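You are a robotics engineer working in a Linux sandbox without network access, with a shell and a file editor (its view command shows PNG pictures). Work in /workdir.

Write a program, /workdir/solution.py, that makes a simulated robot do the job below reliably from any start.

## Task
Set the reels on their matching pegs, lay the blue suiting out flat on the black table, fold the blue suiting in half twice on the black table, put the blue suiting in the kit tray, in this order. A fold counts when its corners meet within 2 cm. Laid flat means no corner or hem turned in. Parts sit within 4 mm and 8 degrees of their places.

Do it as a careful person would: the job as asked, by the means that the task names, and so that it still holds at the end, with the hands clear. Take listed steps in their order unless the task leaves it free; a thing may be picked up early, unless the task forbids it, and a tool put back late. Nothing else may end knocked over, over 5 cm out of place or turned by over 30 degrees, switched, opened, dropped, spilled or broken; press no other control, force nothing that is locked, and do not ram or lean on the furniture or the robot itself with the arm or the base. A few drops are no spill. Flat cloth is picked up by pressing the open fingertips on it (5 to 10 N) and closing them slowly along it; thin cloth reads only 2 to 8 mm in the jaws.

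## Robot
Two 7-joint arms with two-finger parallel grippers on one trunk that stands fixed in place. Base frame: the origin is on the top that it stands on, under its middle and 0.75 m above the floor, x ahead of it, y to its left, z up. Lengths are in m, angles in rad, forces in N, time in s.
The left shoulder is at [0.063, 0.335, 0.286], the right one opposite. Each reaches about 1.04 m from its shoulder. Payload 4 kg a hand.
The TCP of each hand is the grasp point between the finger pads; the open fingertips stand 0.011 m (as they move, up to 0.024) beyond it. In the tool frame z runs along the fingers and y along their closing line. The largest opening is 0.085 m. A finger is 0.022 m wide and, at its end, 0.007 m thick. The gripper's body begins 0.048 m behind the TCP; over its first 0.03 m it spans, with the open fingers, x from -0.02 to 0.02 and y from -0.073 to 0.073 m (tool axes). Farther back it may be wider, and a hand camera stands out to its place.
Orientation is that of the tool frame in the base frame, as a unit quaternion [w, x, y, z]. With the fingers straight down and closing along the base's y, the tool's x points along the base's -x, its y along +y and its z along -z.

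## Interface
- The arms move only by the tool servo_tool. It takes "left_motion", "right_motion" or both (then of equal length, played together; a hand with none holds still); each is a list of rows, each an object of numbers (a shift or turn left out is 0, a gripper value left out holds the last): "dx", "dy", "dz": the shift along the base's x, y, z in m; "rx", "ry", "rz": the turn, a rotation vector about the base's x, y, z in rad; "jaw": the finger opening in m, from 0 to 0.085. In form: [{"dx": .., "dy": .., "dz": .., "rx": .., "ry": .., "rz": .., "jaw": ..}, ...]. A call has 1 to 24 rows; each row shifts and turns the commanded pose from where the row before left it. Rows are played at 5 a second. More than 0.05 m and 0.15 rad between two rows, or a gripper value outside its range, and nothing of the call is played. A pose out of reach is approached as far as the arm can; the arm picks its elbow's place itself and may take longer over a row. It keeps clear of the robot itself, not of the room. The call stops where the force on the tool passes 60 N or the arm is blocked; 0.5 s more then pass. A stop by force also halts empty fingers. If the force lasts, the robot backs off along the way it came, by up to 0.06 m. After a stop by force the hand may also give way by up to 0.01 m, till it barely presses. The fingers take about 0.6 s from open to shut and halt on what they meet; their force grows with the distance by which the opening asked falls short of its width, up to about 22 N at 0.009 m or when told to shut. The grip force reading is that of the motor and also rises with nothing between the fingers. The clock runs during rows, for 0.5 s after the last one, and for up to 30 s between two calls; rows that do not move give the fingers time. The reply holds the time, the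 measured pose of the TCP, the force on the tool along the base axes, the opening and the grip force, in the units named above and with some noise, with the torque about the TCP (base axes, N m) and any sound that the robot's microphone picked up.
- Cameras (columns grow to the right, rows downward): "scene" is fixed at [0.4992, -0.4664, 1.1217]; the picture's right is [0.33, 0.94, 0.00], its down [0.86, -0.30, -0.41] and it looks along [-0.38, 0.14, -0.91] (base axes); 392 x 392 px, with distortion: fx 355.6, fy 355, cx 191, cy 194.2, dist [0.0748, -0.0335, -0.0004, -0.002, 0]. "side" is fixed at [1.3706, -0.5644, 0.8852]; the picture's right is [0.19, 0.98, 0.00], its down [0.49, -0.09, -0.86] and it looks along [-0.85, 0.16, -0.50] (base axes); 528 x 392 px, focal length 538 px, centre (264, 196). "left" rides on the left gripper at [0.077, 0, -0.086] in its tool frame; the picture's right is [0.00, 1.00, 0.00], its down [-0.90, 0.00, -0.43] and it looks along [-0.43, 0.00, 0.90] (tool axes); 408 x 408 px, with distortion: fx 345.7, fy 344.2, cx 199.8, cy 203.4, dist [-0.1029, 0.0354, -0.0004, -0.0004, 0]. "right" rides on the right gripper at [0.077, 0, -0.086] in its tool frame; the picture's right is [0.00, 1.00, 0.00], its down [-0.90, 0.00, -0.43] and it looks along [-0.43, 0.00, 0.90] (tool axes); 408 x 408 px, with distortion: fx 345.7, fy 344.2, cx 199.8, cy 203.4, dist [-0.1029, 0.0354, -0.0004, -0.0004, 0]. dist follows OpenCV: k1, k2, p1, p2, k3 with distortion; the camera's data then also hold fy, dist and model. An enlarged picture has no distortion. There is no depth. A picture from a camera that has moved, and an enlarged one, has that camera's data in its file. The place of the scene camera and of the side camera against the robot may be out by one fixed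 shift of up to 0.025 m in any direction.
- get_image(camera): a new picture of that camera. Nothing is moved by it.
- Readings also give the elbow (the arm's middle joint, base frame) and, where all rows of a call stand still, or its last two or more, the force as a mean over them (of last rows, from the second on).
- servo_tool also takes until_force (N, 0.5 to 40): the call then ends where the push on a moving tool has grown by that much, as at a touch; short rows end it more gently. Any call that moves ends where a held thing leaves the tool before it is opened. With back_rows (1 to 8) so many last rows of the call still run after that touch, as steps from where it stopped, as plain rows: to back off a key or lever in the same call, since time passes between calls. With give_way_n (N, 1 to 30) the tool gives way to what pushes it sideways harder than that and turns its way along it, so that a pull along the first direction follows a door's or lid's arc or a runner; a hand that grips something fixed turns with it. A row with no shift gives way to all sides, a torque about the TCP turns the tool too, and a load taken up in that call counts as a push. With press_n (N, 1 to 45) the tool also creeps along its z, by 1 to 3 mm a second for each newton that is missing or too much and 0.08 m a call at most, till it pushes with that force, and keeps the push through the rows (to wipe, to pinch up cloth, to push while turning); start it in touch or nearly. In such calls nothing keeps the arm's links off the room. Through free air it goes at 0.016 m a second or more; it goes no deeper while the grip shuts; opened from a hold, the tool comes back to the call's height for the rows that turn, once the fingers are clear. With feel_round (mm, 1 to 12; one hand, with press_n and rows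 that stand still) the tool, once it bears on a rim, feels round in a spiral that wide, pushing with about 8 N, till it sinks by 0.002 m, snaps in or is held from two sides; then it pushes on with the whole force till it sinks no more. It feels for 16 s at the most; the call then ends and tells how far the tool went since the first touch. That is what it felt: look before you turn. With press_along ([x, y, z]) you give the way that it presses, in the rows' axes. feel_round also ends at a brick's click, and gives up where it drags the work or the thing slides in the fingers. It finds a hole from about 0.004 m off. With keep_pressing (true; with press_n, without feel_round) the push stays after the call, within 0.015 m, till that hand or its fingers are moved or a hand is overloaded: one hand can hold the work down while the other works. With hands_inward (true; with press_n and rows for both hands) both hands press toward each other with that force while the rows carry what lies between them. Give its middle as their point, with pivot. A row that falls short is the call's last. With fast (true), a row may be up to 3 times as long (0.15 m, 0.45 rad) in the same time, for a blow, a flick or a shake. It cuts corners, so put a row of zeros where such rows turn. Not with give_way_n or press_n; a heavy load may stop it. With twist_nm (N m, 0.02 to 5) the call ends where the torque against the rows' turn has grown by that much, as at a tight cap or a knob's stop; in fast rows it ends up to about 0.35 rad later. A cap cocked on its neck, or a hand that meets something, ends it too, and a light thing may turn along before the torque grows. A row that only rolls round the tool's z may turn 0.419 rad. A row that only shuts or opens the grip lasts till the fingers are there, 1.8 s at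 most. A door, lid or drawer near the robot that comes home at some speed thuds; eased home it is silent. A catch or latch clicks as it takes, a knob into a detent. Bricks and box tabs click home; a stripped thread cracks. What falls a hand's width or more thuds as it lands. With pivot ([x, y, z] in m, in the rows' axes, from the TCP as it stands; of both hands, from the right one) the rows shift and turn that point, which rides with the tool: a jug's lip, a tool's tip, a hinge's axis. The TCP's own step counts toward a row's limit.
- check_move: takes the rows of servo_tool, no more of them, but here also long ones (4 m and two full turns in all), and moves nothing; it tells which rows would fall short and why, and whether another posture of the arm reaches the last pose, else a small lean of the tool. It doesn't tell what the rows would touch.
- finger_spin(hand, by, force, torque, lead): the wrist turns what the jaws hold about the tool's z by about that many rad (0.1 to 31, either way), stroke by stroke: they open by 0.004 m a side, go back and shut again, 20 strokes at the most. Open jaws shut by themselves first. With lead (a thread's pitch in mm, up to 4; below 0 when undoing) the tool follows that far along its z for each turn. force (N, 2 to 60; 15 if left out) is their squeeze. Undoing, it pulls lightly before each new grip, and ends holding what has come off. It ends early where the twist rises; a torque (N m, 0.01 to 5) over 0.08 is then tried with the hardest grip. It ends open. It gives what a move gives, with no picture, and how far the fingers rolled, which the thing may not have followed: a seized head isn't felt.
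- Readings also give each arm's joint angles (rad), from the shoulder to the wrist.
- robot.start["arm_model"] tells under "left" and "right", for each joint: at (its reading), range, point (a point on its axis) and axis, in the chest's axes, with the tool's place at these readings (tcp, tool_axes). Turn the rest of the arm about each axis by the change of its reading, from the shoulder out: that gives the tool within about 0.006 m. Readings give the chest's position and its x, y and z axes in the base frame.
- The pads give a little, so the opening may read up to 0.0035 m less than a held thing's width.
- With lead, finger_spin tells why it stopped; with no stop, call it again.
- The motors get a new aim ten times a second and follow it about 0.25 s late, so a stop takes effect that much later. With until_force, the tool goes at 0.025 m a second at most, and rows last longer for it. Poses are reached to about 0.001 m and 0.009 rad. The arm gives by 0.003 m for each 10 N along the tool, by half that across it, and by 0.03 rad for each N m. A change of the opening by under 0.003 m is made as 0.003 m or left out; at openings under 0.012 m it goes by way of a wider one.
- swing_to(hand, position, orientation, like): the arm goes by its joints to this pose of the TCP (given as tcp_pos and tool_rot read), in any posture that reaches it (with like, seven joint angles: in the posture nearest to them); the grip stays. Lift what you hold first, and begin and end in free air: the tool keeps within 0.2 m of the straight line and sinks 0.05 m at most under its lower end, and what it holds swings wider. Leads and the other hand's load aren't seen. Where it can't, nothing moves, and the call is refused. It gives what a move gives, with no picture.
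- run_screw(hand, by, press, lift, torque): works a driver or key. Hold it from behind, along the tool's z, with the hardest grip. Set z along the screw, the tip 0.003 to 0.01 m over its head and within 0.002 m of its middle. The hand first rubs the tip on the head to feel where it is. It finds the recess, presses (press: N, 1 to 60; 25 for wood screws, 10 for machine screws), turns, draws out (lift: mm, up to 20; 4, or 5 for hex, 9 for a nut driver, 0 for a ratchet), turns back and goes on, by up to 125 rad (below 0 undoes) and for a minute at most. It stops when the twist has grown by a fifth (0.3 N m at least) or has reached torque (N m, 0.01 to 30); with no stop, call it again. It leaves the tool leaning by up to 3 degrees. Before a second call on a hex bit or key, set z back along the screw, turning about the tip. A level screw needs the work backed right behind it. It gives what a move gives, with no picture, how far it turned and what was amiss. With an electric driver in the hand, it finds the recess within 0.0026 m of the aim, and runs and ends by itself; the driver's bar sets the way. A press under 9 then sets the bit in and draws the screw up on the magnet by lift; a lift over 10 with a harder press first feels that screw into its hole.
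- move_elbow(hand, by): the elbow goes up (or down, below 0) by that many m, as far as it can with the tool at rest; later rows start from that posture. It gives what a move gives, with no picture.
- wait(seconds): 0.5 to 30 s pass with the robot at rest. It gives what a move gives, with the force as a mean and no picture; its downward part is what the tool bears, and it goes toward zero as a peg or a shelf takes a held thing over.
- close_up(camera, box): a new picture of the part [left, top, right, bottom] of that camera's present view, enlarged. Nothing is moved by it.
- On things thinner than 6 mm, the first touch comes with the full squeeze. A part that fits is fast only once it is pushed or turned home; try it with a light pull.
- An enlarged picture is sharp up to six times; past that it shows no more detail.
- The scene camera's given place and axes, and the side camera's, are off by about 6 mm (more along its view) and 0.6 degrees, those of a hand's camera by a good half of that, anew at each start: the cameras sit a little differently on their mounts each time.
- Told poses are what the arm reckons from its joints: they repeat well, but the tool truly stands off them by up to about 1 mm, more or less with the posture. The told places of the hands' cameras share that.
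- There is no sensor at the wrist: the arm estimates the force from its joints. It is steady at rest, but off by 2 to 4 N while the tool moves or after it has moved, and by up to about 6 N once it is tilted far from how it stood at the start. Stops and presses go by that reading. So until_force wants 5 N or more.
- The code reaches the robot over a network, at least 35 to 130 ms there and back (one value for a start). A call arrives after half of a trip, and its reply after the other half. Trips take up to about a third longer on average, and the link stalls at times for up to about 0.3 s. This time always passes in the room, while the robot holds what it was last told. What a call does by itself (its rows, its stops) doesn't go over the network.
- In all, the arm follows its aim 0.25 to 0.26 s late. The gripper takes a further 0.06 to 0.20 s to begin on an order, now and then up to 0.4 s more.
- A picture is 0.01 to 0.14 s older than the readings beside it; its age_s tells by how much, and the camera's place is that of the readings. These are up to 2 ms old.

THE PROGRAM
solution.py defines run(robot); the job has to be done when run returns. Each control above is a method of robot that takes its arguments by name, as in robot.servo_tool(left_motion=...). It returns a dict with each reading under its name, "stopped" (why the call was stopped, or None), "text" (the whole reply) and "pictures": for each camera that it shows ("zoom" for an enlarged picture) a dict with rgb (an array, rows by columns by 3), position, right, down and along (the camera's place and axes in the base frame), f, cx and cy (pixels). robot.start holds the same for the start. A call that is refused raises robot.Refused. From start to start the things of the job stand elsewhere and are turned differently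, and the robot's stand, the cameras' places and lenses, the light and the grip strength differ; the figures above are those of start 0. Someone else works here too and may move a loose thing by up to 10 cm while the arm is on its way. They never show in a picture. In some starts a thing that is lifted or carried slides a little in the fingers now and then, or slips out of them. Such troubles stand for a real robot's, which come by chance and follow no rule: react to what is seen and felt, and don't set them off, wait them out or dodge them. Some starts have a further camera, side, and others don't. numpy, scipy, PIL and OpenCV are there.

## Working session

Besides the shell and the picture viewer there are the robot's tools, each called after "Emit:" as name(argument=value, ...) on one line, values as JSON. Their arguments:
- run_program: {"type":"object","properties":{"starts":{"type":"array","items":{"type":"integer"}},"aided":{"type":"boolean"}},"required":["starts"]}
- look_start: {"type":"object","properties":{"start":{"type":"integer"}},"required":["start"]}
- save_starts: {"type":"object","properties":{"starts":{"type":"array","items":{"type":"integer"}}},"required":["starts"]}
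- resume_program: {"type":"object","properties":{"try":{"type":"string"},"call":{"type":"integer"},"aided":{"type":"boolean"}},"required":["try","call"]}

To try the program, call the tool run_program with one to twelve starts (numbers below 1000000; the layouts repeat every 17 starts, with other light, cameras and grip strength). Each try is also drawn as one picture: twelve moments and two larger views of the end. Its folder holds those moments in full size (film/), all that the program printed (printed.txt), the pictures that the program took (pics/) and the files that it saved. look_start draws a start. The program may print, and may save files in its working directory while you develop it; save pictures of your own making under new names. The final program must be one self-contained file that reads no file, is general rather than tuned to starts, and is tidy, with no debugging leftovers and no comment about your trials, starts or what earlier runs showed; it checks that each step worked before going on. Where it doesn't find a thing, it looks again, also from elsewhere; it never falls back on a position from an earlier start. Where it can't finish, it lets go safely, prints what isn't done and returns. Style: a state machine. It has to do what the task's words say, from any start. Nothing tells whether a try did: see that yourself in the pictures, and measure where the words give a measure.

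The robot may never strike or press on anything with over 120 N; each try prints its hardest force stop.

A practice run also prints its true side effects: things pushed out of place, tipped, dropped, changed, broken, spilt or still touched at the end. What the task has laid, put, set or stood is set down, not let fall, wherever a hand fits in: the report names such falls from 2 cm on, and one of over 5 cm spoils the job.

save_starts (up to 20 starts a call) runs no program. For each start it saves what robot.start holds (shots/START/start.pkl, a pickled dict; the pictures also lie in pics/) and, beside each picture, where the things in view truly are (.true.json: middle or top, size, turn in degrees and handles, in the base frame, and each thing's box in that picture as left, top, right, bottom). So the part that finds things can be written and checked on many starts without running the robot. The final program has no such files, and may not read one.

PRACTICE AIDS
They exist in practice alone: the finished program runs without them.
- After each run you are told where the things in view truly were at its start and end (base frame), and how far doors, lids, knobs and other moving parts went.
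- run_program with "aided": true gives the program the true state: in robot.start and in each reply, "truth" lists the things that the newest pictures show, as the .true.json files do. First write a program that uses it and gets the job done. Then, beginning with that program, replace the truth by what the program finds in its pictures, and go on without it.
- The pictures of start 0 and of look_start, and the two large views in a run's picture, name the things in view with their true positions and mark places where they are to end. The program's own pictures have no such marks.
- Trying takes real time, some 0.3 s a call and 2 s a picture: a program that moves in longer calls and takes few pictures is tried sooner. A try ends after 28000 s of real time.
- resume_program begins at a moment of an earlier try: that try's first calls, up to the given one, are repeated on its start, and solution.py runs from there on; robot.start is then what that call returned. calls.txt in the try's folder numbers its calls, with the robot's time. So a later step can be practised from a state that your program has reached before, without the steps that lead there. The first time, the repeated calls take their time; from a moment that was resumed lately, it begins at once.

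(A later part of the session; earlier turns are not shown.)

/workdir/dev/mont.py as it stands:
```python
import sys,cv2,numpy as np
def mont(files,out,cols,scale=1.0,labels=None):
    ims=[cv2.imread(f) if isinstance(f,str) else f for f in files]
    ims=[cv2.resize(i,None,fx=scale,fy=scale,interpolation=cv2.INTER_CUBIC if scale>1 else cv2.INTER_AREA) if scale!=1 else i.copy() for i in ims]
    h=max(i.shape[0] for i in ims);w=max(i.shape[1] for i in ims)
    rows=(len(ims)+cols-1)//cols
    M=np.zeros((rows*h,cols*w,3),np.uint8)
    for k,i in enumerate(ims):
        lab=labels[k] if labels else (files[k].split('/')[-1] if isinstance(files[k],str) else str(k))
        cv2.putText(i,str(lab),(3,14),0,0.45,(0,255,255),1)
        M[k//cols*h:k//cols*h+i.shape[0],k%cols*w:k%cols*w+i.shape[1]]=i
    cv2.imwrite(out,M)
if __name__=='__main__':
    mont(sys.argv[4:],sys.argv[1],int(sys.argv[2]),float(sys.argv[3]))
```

View /workdir/view/a.png

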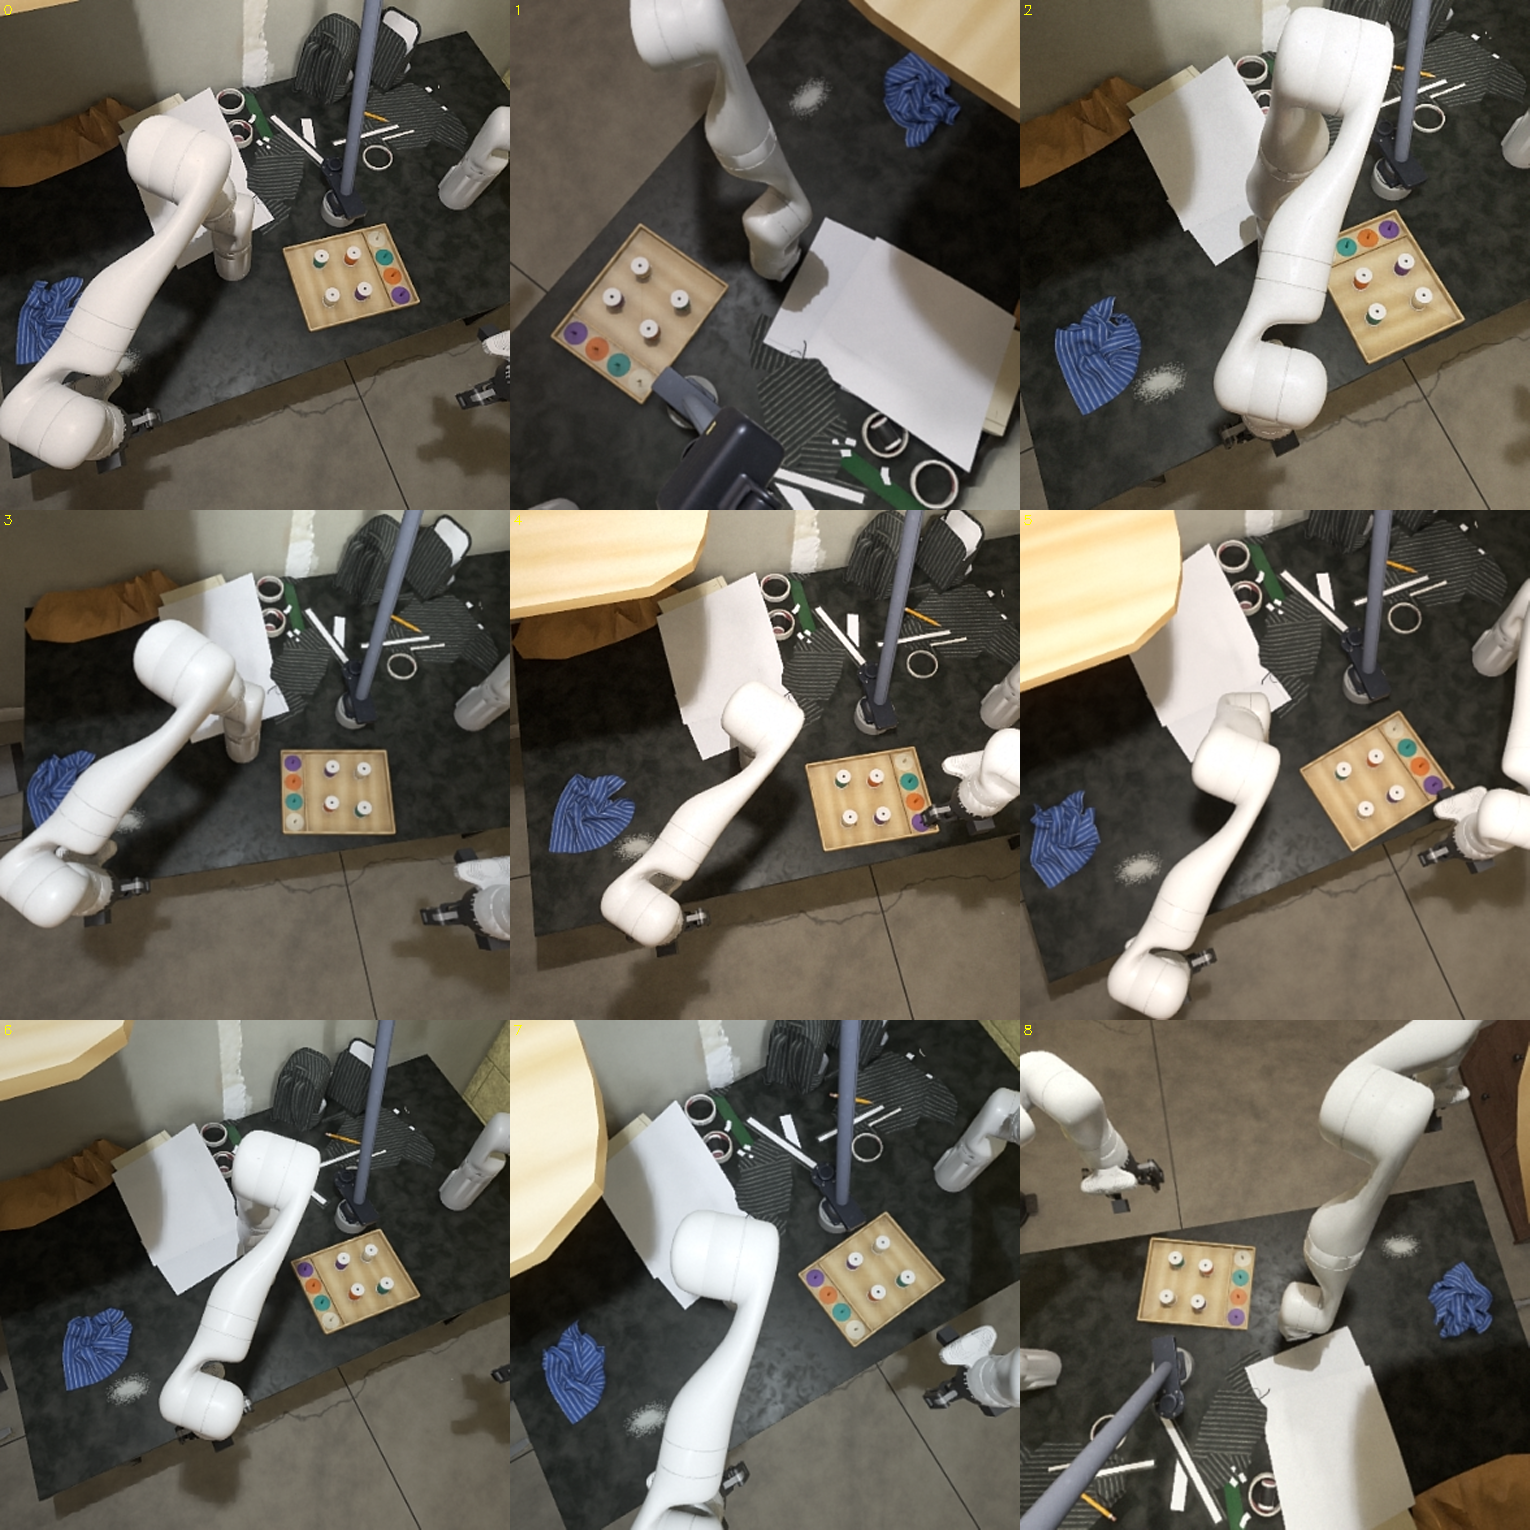

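View /workdir/view/b.png

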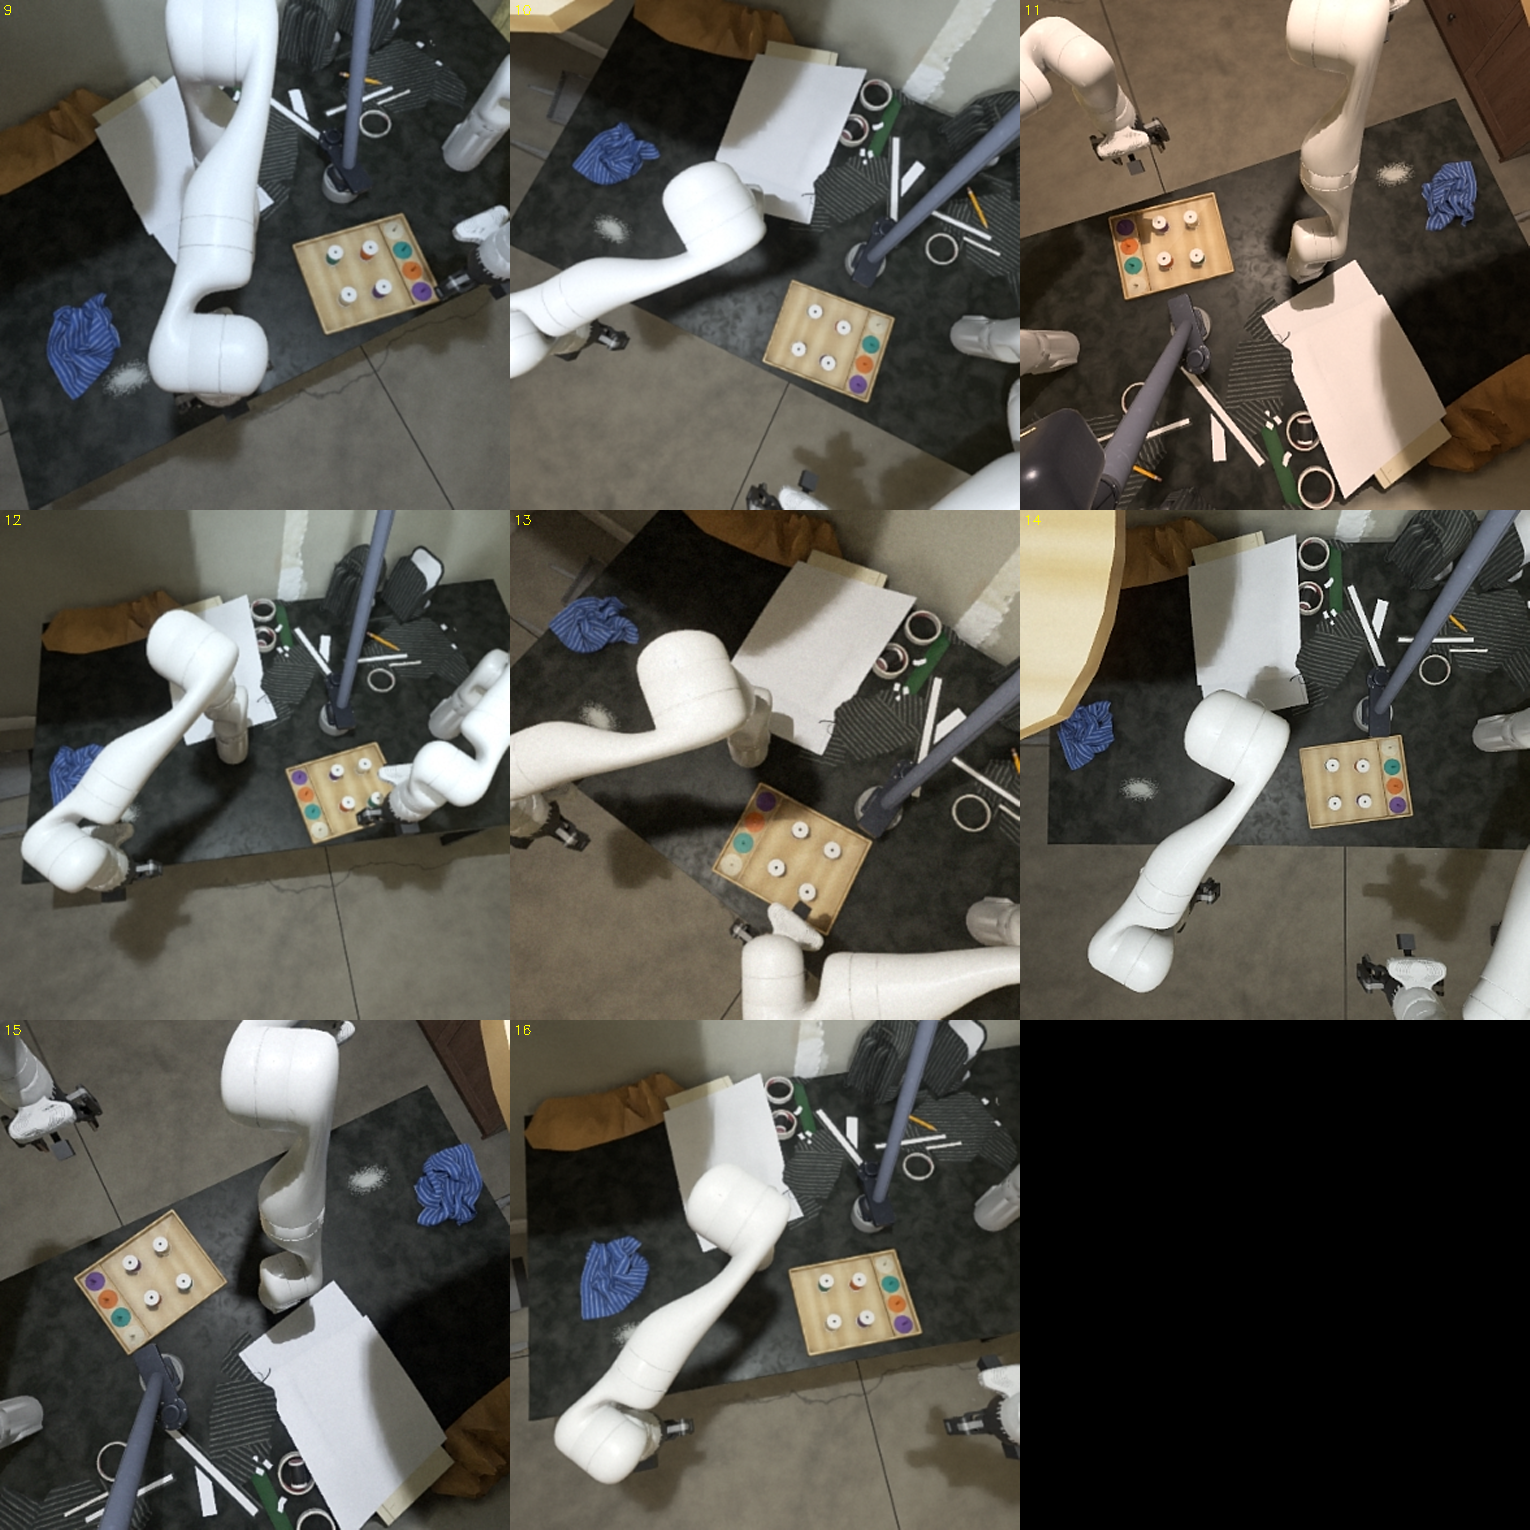

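View /workdir/view/c.png

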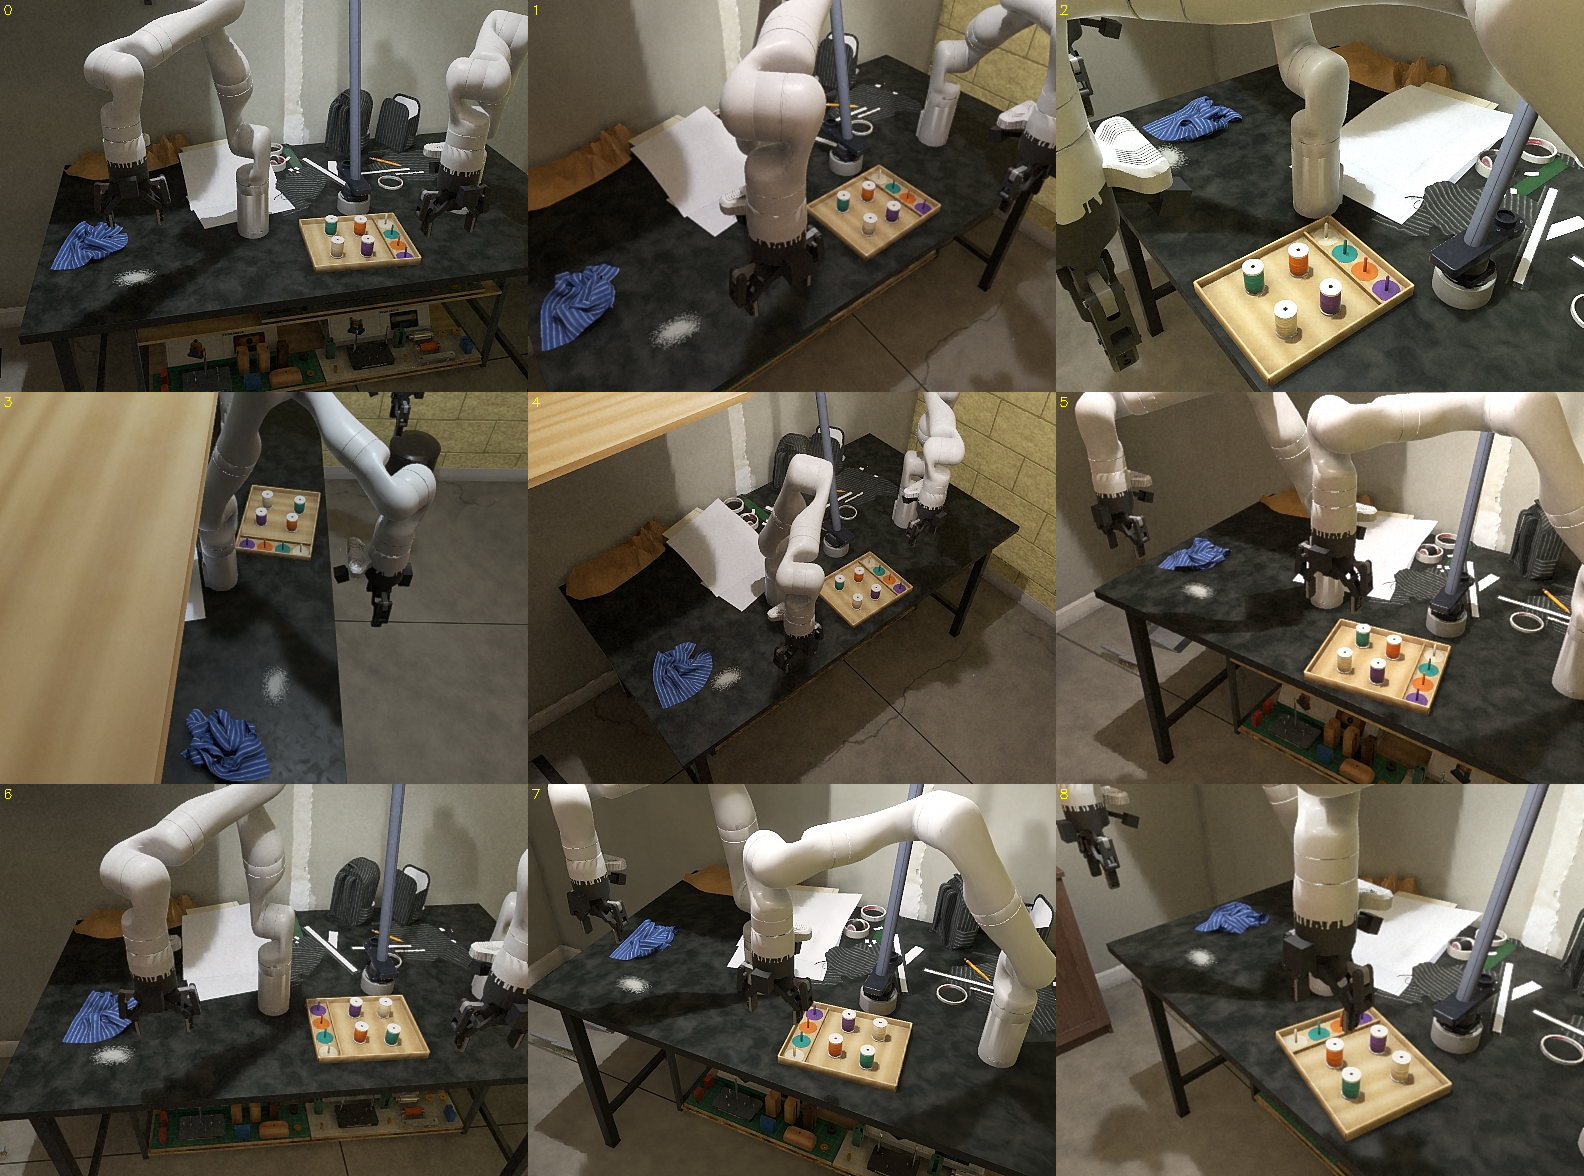

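Emit:
look_start(start=2)

```text
time: 0.0
left_tcp_pos: [0.5434, -0.0097, 0.315]
left_tool_rot: [0.0, 0.0, 1.0, 0.0]
left_ft_force: [0.0, 0.0, 0.0]
left_ft_torque: [0.0, 0.0, 0.0]
left_finger_gap: 0.0852
left_gripper_force: 0.1
left_joint angles: [0.559, 0.726, -0.143, 0.775, 0.096, 1.644, 2.484]
left_elbow: [0.2988, 0.1869, 0.6011]
right_tcp_pos: [0.4106, -0.5095, 0.2744]
right_tool_rot: [0.0, 0.0, 1.0, 0.0]
right_ft_force: [0.0, 0.0, 0.0]
right_ft_torque: [0.0, 0.0, 0.0]
right_finger_gap: 0.0852
right_gripper_force: 0.0
right_joint angles: [0.017, 0.26, 0.635, 1.709, -0.162, 1.225, -2.485]
right_elbow: [0.1719, -0.335, 0.6911]
chest position: [-0.0001, -0.0, 0.2856]
chest axes: [[1.0, 0.0004, 0.0], [-0.0004, 1.0, 0.0], [0.0, 0.0, 1.0]]
pictures: runs/002_start2/pics/000_scene.png, runs/002_start2/pics/000_right.png, runs/002_start2/pics/000_left.png, runs/002_start2/pics/000_side.png
```

```bash
cd /workdir; cat > dev/lib0.py <<'E'
import math, time, json, pickle
import numpy as np, cv2
from scipy.spatial.transform import Rotation as Rot

def quat_to_mat(q):
    return Rot.from_quat([q[1], q[2], q[3], q[0]]).as_matrix()
def mat_to_quat(R):
    x, y, z, w = Rot.from_matrix(R).as_quat()
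    return [float(w), float(x), float(y), float(z)]
DOWN = np.diag([-1.0, 1.0, -1.0])
def down(yaw=0.0, tilt=0.0):
    """fingers down, camera looking toward yaw; tilt>0 leans the fingers back toward the camera"""
    return (Rot.from_euler('z', yaw) * Rot.from_euler('y', tilt)).as_matrix() @ DOWN

class Rig:
    def __init__(s, robot):
        s.robot = robot; s.last = robot.start; s.log = []; s.n = 0
    def keep(s, r):
        s.last = {**s.last, **r}
        return r
    def pos(s, h): return np.array(s.last[h + '_tcp_pos'], float)
    def rot(s, h): return quat_to_mat(s.last[h + '_tool_rot'])
    def rows(s, h, way, step=0.045, turn=0.14, jaw=None):
        p, R = s.pos(h), s.rot(h); out = []
        for w in way:
            q = p if w[0] is None else np.array(w[0], float)
            Q = R if w[1] is None else w[1]
            v = Rot.from_matrix(Q @ R.T).as_rotvec()
            n = max(1, math.ceil(np.linalg.norm(q - p) / step), math.ceil(np.linalg.norm(v) / turn))
            for i in range(n):
                row = dict(zip(('dx', 'dy', 'dz', 'rx', 'ry', 'rz'), map(float, [*((q - p) / n), *(v / n)])))
                if jaw is not None: row['jaw'] = float(jaw)
                out.append(row)
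            p, R = q, Q
        return out
    def play(s, h, rows, **kw):
        for i in range(0, len(rows), 24):
            r = s.keep(s.robot.servo_tool(**{h + '_motion': rows[i:i + 24]}, **kw))
            if r['stopped']:
                print('  stopped', r['stopped']); break
        return r
    def move(s, h, p=None, R=None, step=0.045, turn=0.14, jaw=None, **kw):
        return s.play(h, s.rows(h, [(p, R)], step, turn, jaw), **kw)
    def path(s, h, pts, step=0.045, turn=0.14, jaw=None, **kw):
        return s.play(h, s.rows(h, [w if isinstance(w, tuple) and len(w)==2 else (w, None) for w in pts], step, turn, jaw), **kw)
    def jaw(s, h, j):
        return s.play(h, [{'jaw': float(j)}])
    def pic(s, cam, box=None, tag=''):
        r = s.robot.get_image(camera=cam) if box is None else s.robot.close_up(camera=cam, box=[int(b) for b in box])
        s.keep({k: v for k, v in r.items() if k != 'pictures'})
        p = r['pictures'][cam if box is None else 'zoom']
        s.log.append(dict(tag=tag, cam=cam, pic=p, truth=r.get('truth')))
        return p
    def show(s, h, tag=''):
        L = s.last
        print(tag, 't', L['time'], h, L[h + '_tcp_pos'], 'F', L[h + '_ft_force'], 'gap', L[h + '_finger_gap'], 'gf', L[h + '_gripper_force'], 'q', L[h + '_joint angles'], 'el', L[h + '_elbow'])
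    def cloth(s):
        for t in (s.last.get('truth') or []):
            if isinstance(t, dict) and t.get('name') == 'blue suiting': return t
    def dump(s):
        pickle.dump(s.log, open('log.pkl', 'wb'))
E
cat > dev/e1.py <<'E'
def run(robot):
    g = Rig(robot)
    print(type(robot.start.get('truth')), robot.start.get('truth'))
    t0=time.time()
    r = g.move('left', [0.30, -0.05, 0.25], down(0, 0.3)); g.show('left'); print(r['text']); print(list(r.keys()), list(r['pictures'].keys()) if 'pictures' in r else None)
    print('real', time.time()-t0)
    g.pic('left')
    p=g.pic('left', [100, 50, 304, 254]); print({k:(v if k!='rgb' else v.shape) for k,v in p.items()})
    g.move('left', [0.25, 0.0, 0.14], down(0, 0.0)); g.show('left')
    g.pic('left')
    g.pic('left', [180, 60, 384, 264])
    g.move('right', [0.15, -0.75, 0.30], down(0, 0.3)); g.show('right')
    g.pic('right')
    g.pic('right', [80, 60, 284, 264])
    g.move('right', [0.10, -0.79, 0.16], down(0, 0.3)); g.show('right')
    g.pic('right')
    g.pic('scene')
    print(g.last.get('truth'))
    print('real', time.time()-t0)
    g.dump()
E
cat dev/lib0.py dev/e1.py > solution.py
```

```text
(no output)
```

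Emit:
run_program(starts=[0], aided=true)

```text
start 0: the program ran to its end; ended at 8 s after 12 calls; force stops 0; side effects: none; picture: runs/003_start0/film.png
truly, at the start (base frame, m): kit tray middle [0.19, -0.056, 0.02], turned -4.0 degrees; cream thread reel middle [0.235, -0.129, 0.031], turned -4.0 degrees; teal thread reel middle [0.131, -0.114, 0.031], turned -4.0 degrees; orange thread reel middle [0.149, -0.033, 0.031], turned -4.0 degrees; purple thread reel middle [0.246, -0.048, 0.031], turned -4.0 degrees; blue suiting middle [0.043, -0.79, 0.013], its own corners [[-0.052, -0.8, 0.0], [-0.028, -0.708, 0.0], [0.006, -0.696, 0.003], [0.137, -0.892, 0.0]], 33% lying open; black table top [-0.057, -0.129, 0.0], turned 90.0 degrees; kit tray top [0.188, -0.086, 0.005], turned -4.0 degrees
truly, at the end (base frame, m): kit tray middle [0.19, -0.056, 0.02], turned -4.0 degrees; cream thread reel middle [0.235, -0.129, 0.031], turned -4.0 degrees; teal thread reel middle [0.131, -0.114, 0.031], turned -4.0 degrees; orange thread reel middle [0.149, -0.033, 0.031], turned -4.0 degrees; purple thread reel middle [0.246, -0.048, 0.031], turned -4.0 degrees; blue suiting middle [0.043, -0.79, 0.013], its own corners [[-0.052, -0.8, 0.0], [-0.028, -0.708, 0.0], [0.006, -0.696, 0.003], [0.137, -0.892, 0.0]], 33% lying open; black table top [-0.057, -0.129, 0.0], turned 90.0 degrees; kit tray top [0.188, -0.086, 0.005], turned -4.0 degrees; narrow cloth offcut middle [-0.065, -0.171, 0.001], its own corners [[0.006, -0.225, 0.001], [-0.049, -0.122, 0.002], [-0.132, -0.151, 0.0], [-0.134, -0.205, 0.012]], 100% lying open; narrow tape roll middle [-0.127, 0.177, 0.004], turned 28.0 degrees
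s', 'truth', 'pictures'] []
real 3.166100025177002
{'position': array([ 0.2508, -0.0496,  0.3547]), 'right': array([0.0037, 1.    , 0.0011]), 'down': array([ 0.989 , -0.0038,  0.1481]), 'along': array([ 1.481e-01,  5.000e-04, -9.890e-01]), 'f': 672.1, 'cx': 199.2, 'cy': 308.0, 'age_s': 0.033, 'rgb': (408, 408, 3)}
 t 3.1 left [0.2509, -0.0002, 0.1402] F [0.6, -0.7, -3.7] gap 0.0852 gf 0.0 q [0.817, 0.417, -0.293, 1.963, 0.154, 0.785, 1.948] el [0.18, 0.2109, 0.6711]
 t 6.0 right [0.1501, -0.7508, 0.3003] F [0.7, 1.5, 0.1] gap 0.0852 gf 0.0 q [-0.942, 0.38, 0.328, 1.464, 0.168, 1.414, -1.918] el [0.1479, -0.4611, 0.6759]
 t 7.5 right [0.1001, -0.7893, 0.1605] F [0.5, 1.1, 0.6] gap 0.0852 gf 0.0 q [-1.08, 0.574, 0.33, 1.646, 0.136, 1.018, -1.855] el [0.163, -0.536, 0.6381]
[{'name': 'kit tray', 'centre': [0.19, -0.056, 0.02], 'size': [0.23, 0.29, 0.04], 'yaw': -4.0, 'tilt': 0, 'foot_top_z': [0.0, 0.04]}, {'name': 'cream thread reel', 'centre': [0.235, -0.129, 0.031], 'size': [0.035, 0.035, 0.052], 'yaw': -4.0, 'tilt': 0, 'foot_top_z': [0.005, 0.057]}, {'name': 'teal thread reel', 'centre': [0.131, -0.114, 0.031], 'size': [0.035, 0.035, 0.052], 'yaw': -4.0, 'tilt': 0, 'foot_top_z': [0.005, 0.057]}, {'name': 'orange thread reel', 'centre': [0.149, -0.033, 0.031], 'size': [0.035, 0.035, 0.052], 'yaw': -4.0, 'tilt': 0, 'foot_top_z': [0.005, 0.057]}, {'name': 'purple thread reel', 'centre': [0.246, -0.048, 0.031], 'size': [0.035, 0.035, 0.052], 'yaw': -4.0, 'tilt': 0, 'foot_top_z': [0.005, 0.057]}, {'name': 'blue suiting', 'centre': [0.043, -0.79, 0.013], 'corners': [[-0.051, -0.813, 0.018], [0.137, -0.892, 0.0], [0.11, -0.731, 0.016], [-0.028, -0.708, 0.0]], 'top_z': 0.048, 'own_corners': [[-0.052, -0.8, 0.0], [-0.028, -0.708, 0.0], [0.006, -0.696, 0.003], [0.137, -0.892, 0.0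]], 'lies_open': 0.33}, {'name': 'black table', 'top': [-0.057, -0.129, 0.0], 'size': [1.583, 0.855], 'yaw': 90.0}, {'name': 'kit tray', 'top': [0.188, -0.086, 0.005], 'size': [0.22, 0.219], 'yaw': -4.0}, {'name': 'narrow cloth offcut', 'centre': [-0.065, -0.171, 0.001], 'corners': [[-0.134, -0.205, 0.012], [0.006, -0.225, 0.001], [-0.025, -0.143, 0.0], [-0.132, -0.151, 0.0]], 'top_z': 0.012, 'own_corners': [[0.006, -0.225, 0.001], [-0.049, -0.122, 0.002], [-0.132, -0.151, 0.0], [-0.134, -0.205, 0.012]], 'lies_open': 1.0}, {'name': 'narrow tape roll', 'centre': [-0.127, 0.177, 0.004], 'size': [0.084, 0.084, 0.008], 'yaw': 28.0, 'tilt': 0, 'foot_top_z': [0.0, 0.008]}]
real 16.900571823120117
```

```bash
ls -R /workdir/runs | head -80
```

```text
/workdir/runs:
002_start2
003_start0

/workdir/runs/002_start2:
pics

/workdir/runs/002_start2/pics:
000_left.json
000_left.png
000_right.json
000_right.png
000_scene.json
000_scene.png
000_side.json
000_side.png

/workdir/runs/003_start0:
calls.txt
film
film.png
log.pkl
pics
printed.txt
solution.py

/workdir/runs/003_start0/film:
00_0s.png
01_0s.png
02_6s.png
03_6s.png
04_6s.png
05_6s.png
06_8s.png
07_8s.png
08_8s.png
09_8s.png
10_8s.png
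11_8s.png

/workdir/runs/003_start0/pics:
000_left.json
000_left.png
000_right.json
000_right.png
000_scene.json
000_scene.png
000_side.json
000_side.png
002_left.json
002_left.png
003_zoom.json
003_zoom.png
005_left.json
005_left.png
006_zoom.json
006_zoom.png
009_right.json
009_right.png
010_zoom.json
010_zoom.png
012_right.json
012_right.png
013_scene.json
013_scene.png
```

```bash
cd /workdir; cat runs/003_start0/calls.txt; head -c 3500 runs/003_start0/printed.txt | tail -c 2300; cd runs/003_start0/pics; python3 /workdir/dev/mont.py /workdir/view/a.png 3 1.3 002_left.png 003_zoom.png 005_left.png 006_zoom.png 009_right.png 010_zoom.png 012_right.png 013_scene.png
```

```text
1 1.8 s servo_tool
2 1.9 s get_image
3 1.9 s close_up
4 3.1 s servo_tool
5 3.2 s get_image
6 3.2 s close_up
7 6.0 s servo_tool
8 6.0 s get_image
9 6.1 s close_up
10 7.5 s servo_tool
11 7.5 s get_image
12 7.6 s get_image
 'size': [0.22, 0.219], 'yaw': -4.0}]
 t 1.8 left [0.2994, -0.0499, 0.2497] F [0.3, 1.1, -3.0] gap 0.0852 gf 0.1 q [0.648, 0.543, -0.344, 1.393, -0.065, 1.405, 2.201] el [0.2349, 0.2048, 0.6468]
time: 1.8
left_tcp_pos: [0.2994, -0.0499, 0.2497]
left_tool_rot: [-0.147, 0.001, 0.989, 0.0]
left_ft_force: [0.3, 1.1, -3.0]
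left_ft_torque: [-0.05, 0.06, 0.06]
left_finger_gap: 0.0852
left_gripper_force: 0.1
left_joint angles: [0.648, 0.543, -0.344, 1.393, -0.065, 1.405, 2.201]
left_elbow: [0.2349, 0.2048, 0.6468]
right_tcp_pos: [0.4082, -0.6318, 0.2926]
right_tool_rot: [0.0, 0.0, 1.0, 0.0]
right_ft_force: [-0.2, 0.8, 0.2]
right_ft_torque: [-0.12, -0.04, -0.03]
right_finger_gap: 0.0852
right_gripper_force: 0.2
right_joint angles: [-0.606, 0.377, 0.166, 1.436, -0.063, 1.333, -2.367]
right_elbow: [0.1849, -0.4229, 0.677]
left joints allow a turn about the tool's z of: [1.745, -6.109]
chest position: [-0.0001, -0.0, 0.2859]
chest axes: [[1.0, 0.0, 0.0], [0.0, 1.0, 0.0], [0.0, 0.0, 1.0]]
['stopped', 'text', 'time', 'left_tcp_pos', 'left_tool_rot', 'left_ft_force', 'left_ft_torque', 'left_finger_gap', 'left_gripper_force', 'left_joint angles', 'left_elbow', 'right_tcp_pos', 'right_tool_rot', 'right_ft_force', 'right_ft_torque', 'right_finger_gap', 'right_gripper_force', 'right_joint angles', 'right_elbow', "left joints allow a turn about the tool's z of", 'chest position', 'chest axes', 'truth', 'pictures'] []
real 3.166100025177002
{'position': array([ 0.2508, -0.0496,  0.3547]), 'right': array([0.0037, 1.    , 0.0011]), 'down': array([ 0.989 , -0.0038,  0.1481]), 'along': array([ 1.481e-01,  5.000e-04, -9.890e-01]), 'f': 672.1, 'cx': 199.2, 'cy': 308.0, 'age_s': 0.033, 'rgb': (408, 408, 3)}
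 t 3.1 left [0.2509, -0.0002, 0.1402] F [0.6, -0.7, -3.7] gap 0.0852 gf 0.0 q [0.817, 0.417, -0.293, 1.963, 0.154, 0.785, 1.948] el [0.18, 0.2109, 0.6711]
 t 6.0 right [0.1501, -0.7508, 0.3003] F [0.7, 1.5, 0.1] gap 0.0852 gf 0.0 q [-0.942, 0.38, 0.328, 1.464, 0.168, 1.414, -1.918] el [0.1479, -0.4611, 0.6759]
 t 7.5 right [0.1001, -0.7893, 0.1605] F [0.5, 1.1, 0.6] gap 0.0852 gf 0.0 q [-1.08, 0.574, 0.33, 1.646, 0.136, 1.018, -1.855] el [0.163, -0.536, 0.6381]
[{'name': 'kit tray', 'centre': [0.19, -0.056, 0.02], 'size': [0.23, 0.29, 0.04], 'yaw': -4.0, 'tilt': 0, 'foot_top_z': [0.0,
```

View /workdir/view/a.png

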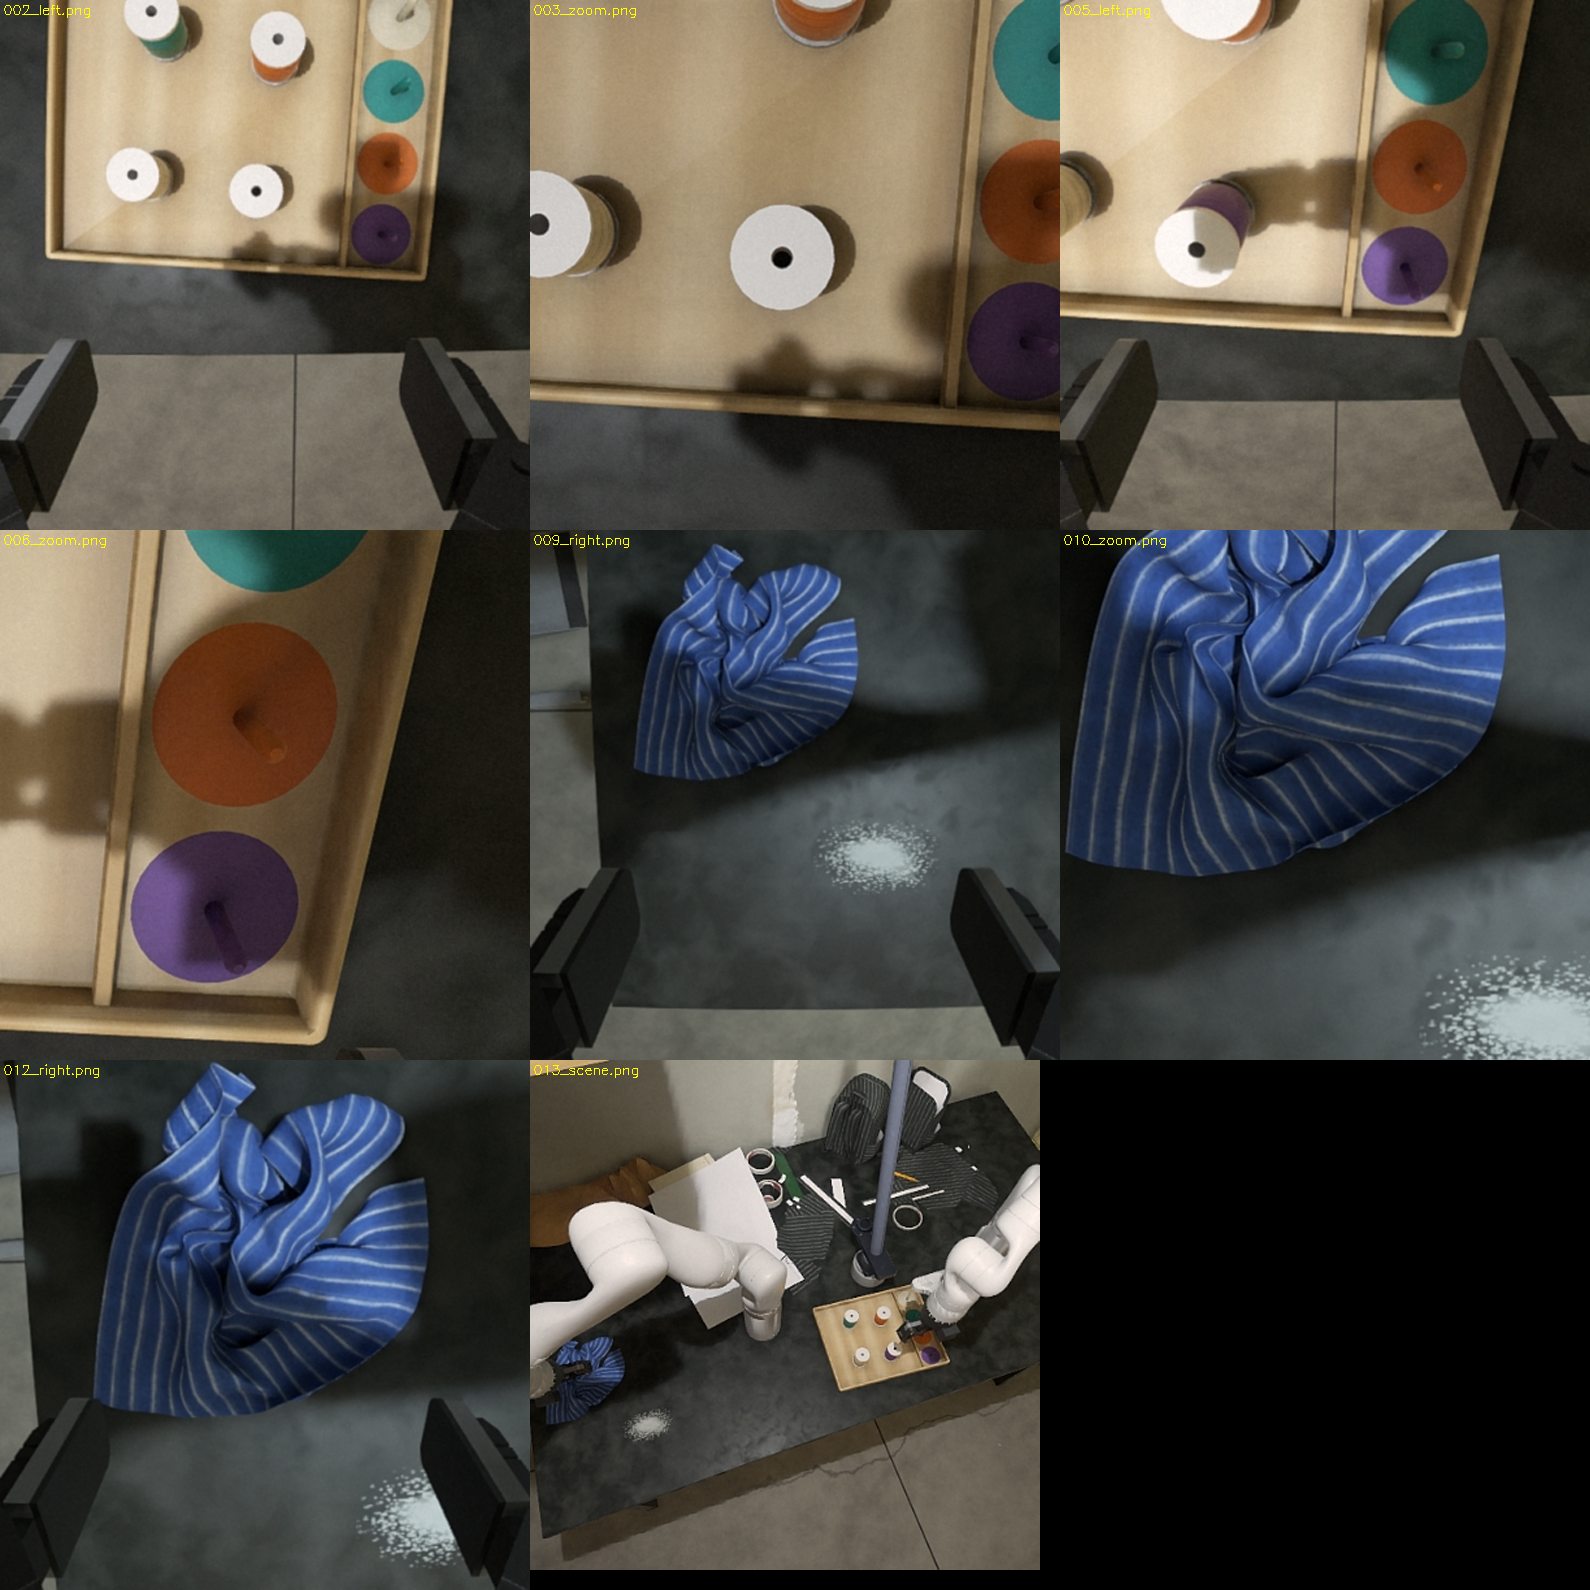

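View /workdir/runs/003_start0/film.png

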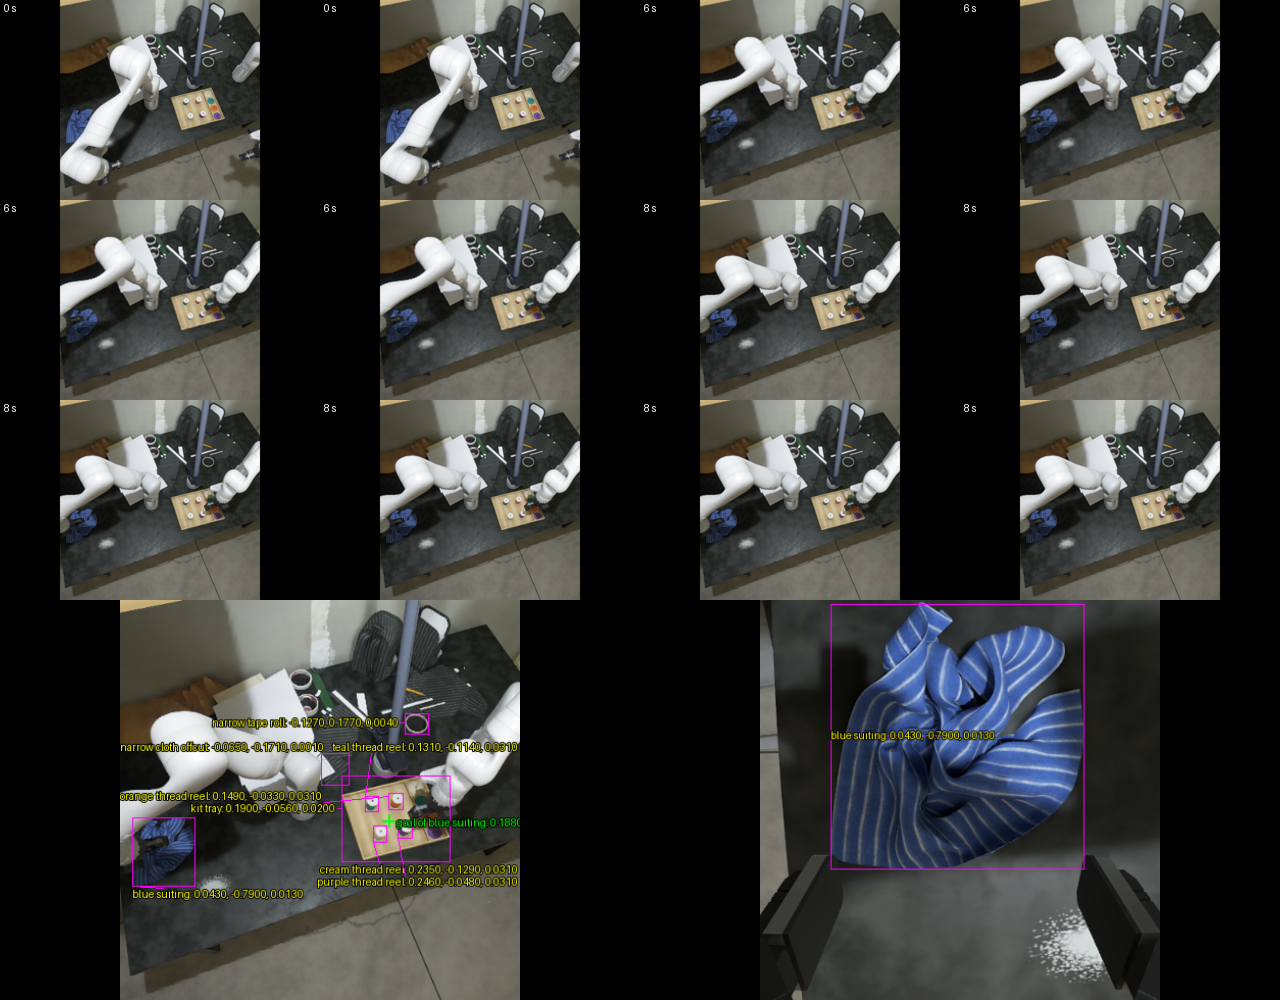

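```bash
cd /workdir; cat >> dev/lib0.py <<'E'

def project(pic, P):
    d = np.atleast_2d(np.asarray(P, float)) - pic['position']
    z = d @ pic['along']; x = d @ pic['right'] / z; y = d @ pic['down'] / z
    if pic.get('dist') is not None:
        k1, k2, p1, p2, k3 = pic['dist']; r2 = x * x + y * y
        k = 1 + r2 * (k1 + r2 * (k2 + r2 * k3))
        x, y = x * k + 2 * p1 * x * y + p2 * (r2 + 2 * x * x), y * k + p1 * (r2 + 2 * y * y) + 2 * p2 * x * y
    return np.stack([pic['f'] * x + pic['cx'], pic.get('fy', pic['f']) * y + pic['cy']], -1)

def zoom_at(g, cam, P, size, tag=''):
    pic = g.robot.start['pictures'][cam] if cam in g.robot.start.get('pictures', {}) else g.cams[cam]
    u, v = project(pic, P)[0]
    r = 0.5 * size * pic['f'] / ((np.array(P) - pic['position']) @ pic['along'])
    H, W = pic['rgb'].shape[:2]
    r = min(r, H / 2 - 1)
    u = min(max(u, r), W - r); v = min(max(v, r), H - r)
    return g.pic(cam, [u - r, v - r, u + r, v + r], tag)

def pinch(g, h, xy, yaw, opening=0.04, force=7, n=6, z0=0.03):
    g.path(h, [([xy[0], xy[1], 0.09], down(yaw)), ([xy[0], xy[1], z0], None)], jaw=opening)
    r = g.play(h, [{'jaw': opening}] * 4, press_n=force); g.show(h, 'pressed')
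    r = g.play(h, [{'jaw': float(j)} for j in np.linspace(opening, 0, n + 1)[1:]], press_n=force); g.show(h, 'closed')
    return r
E
cat > dev/e2.py <<'E'
def run(robot):
    g = Rig(robot); t0=time.time()
    def st(tag): 
        c=g.cloth(); print(tag, c and (c['own_corners'], c['lies_open'], c['top_z']), 'real %.0f'%(time.time()-t0))
    pinch(g,'right',[0.122,-0.877], math.radians(-45), 0.03)
    zoom_at(g,'side',[0.1,-0.85,0.03],0.3); st('pinched')
    g.move('right',[0.12,-0.80,0.25],step=0.03); g.show('right')
    zoom_at(g,'side',[0.1,-0.8,0.15],0.5); st('half')
    g.move('right',[0.12,-0.72,0.46],step=0.03); g.show('right')
    zoom_at(g,'side',[0.1,-0.72,0.25],0.6); st('up')
    g.pic('right')
    g.play('right',[{}]*10)
    zoom_at(g,'side',[0.1,-0.72,0.25],0.6); st('up')
    g.move('right',[0.0,-0.80,0.44],step=0.03)
    g.path('right',[[0.0,-0.80,0.36],[0.28,-0.55,0.04]],step=0.02); g.show('right')
    zoom_at(g,'side',[0.15,-0.68,0.05],0.6); st('laid')
    g.jaw('right',0.04)
    g.path('right',[([0.28,-0.55,0.12],None),([0.2,-0.68,0.38],down(0,0.3))])
    g.pic('right'); st('end')
    g.dump()
E
cat dev/lib0.py dev/e2.py > solution.py
```

```text
(no output)
```

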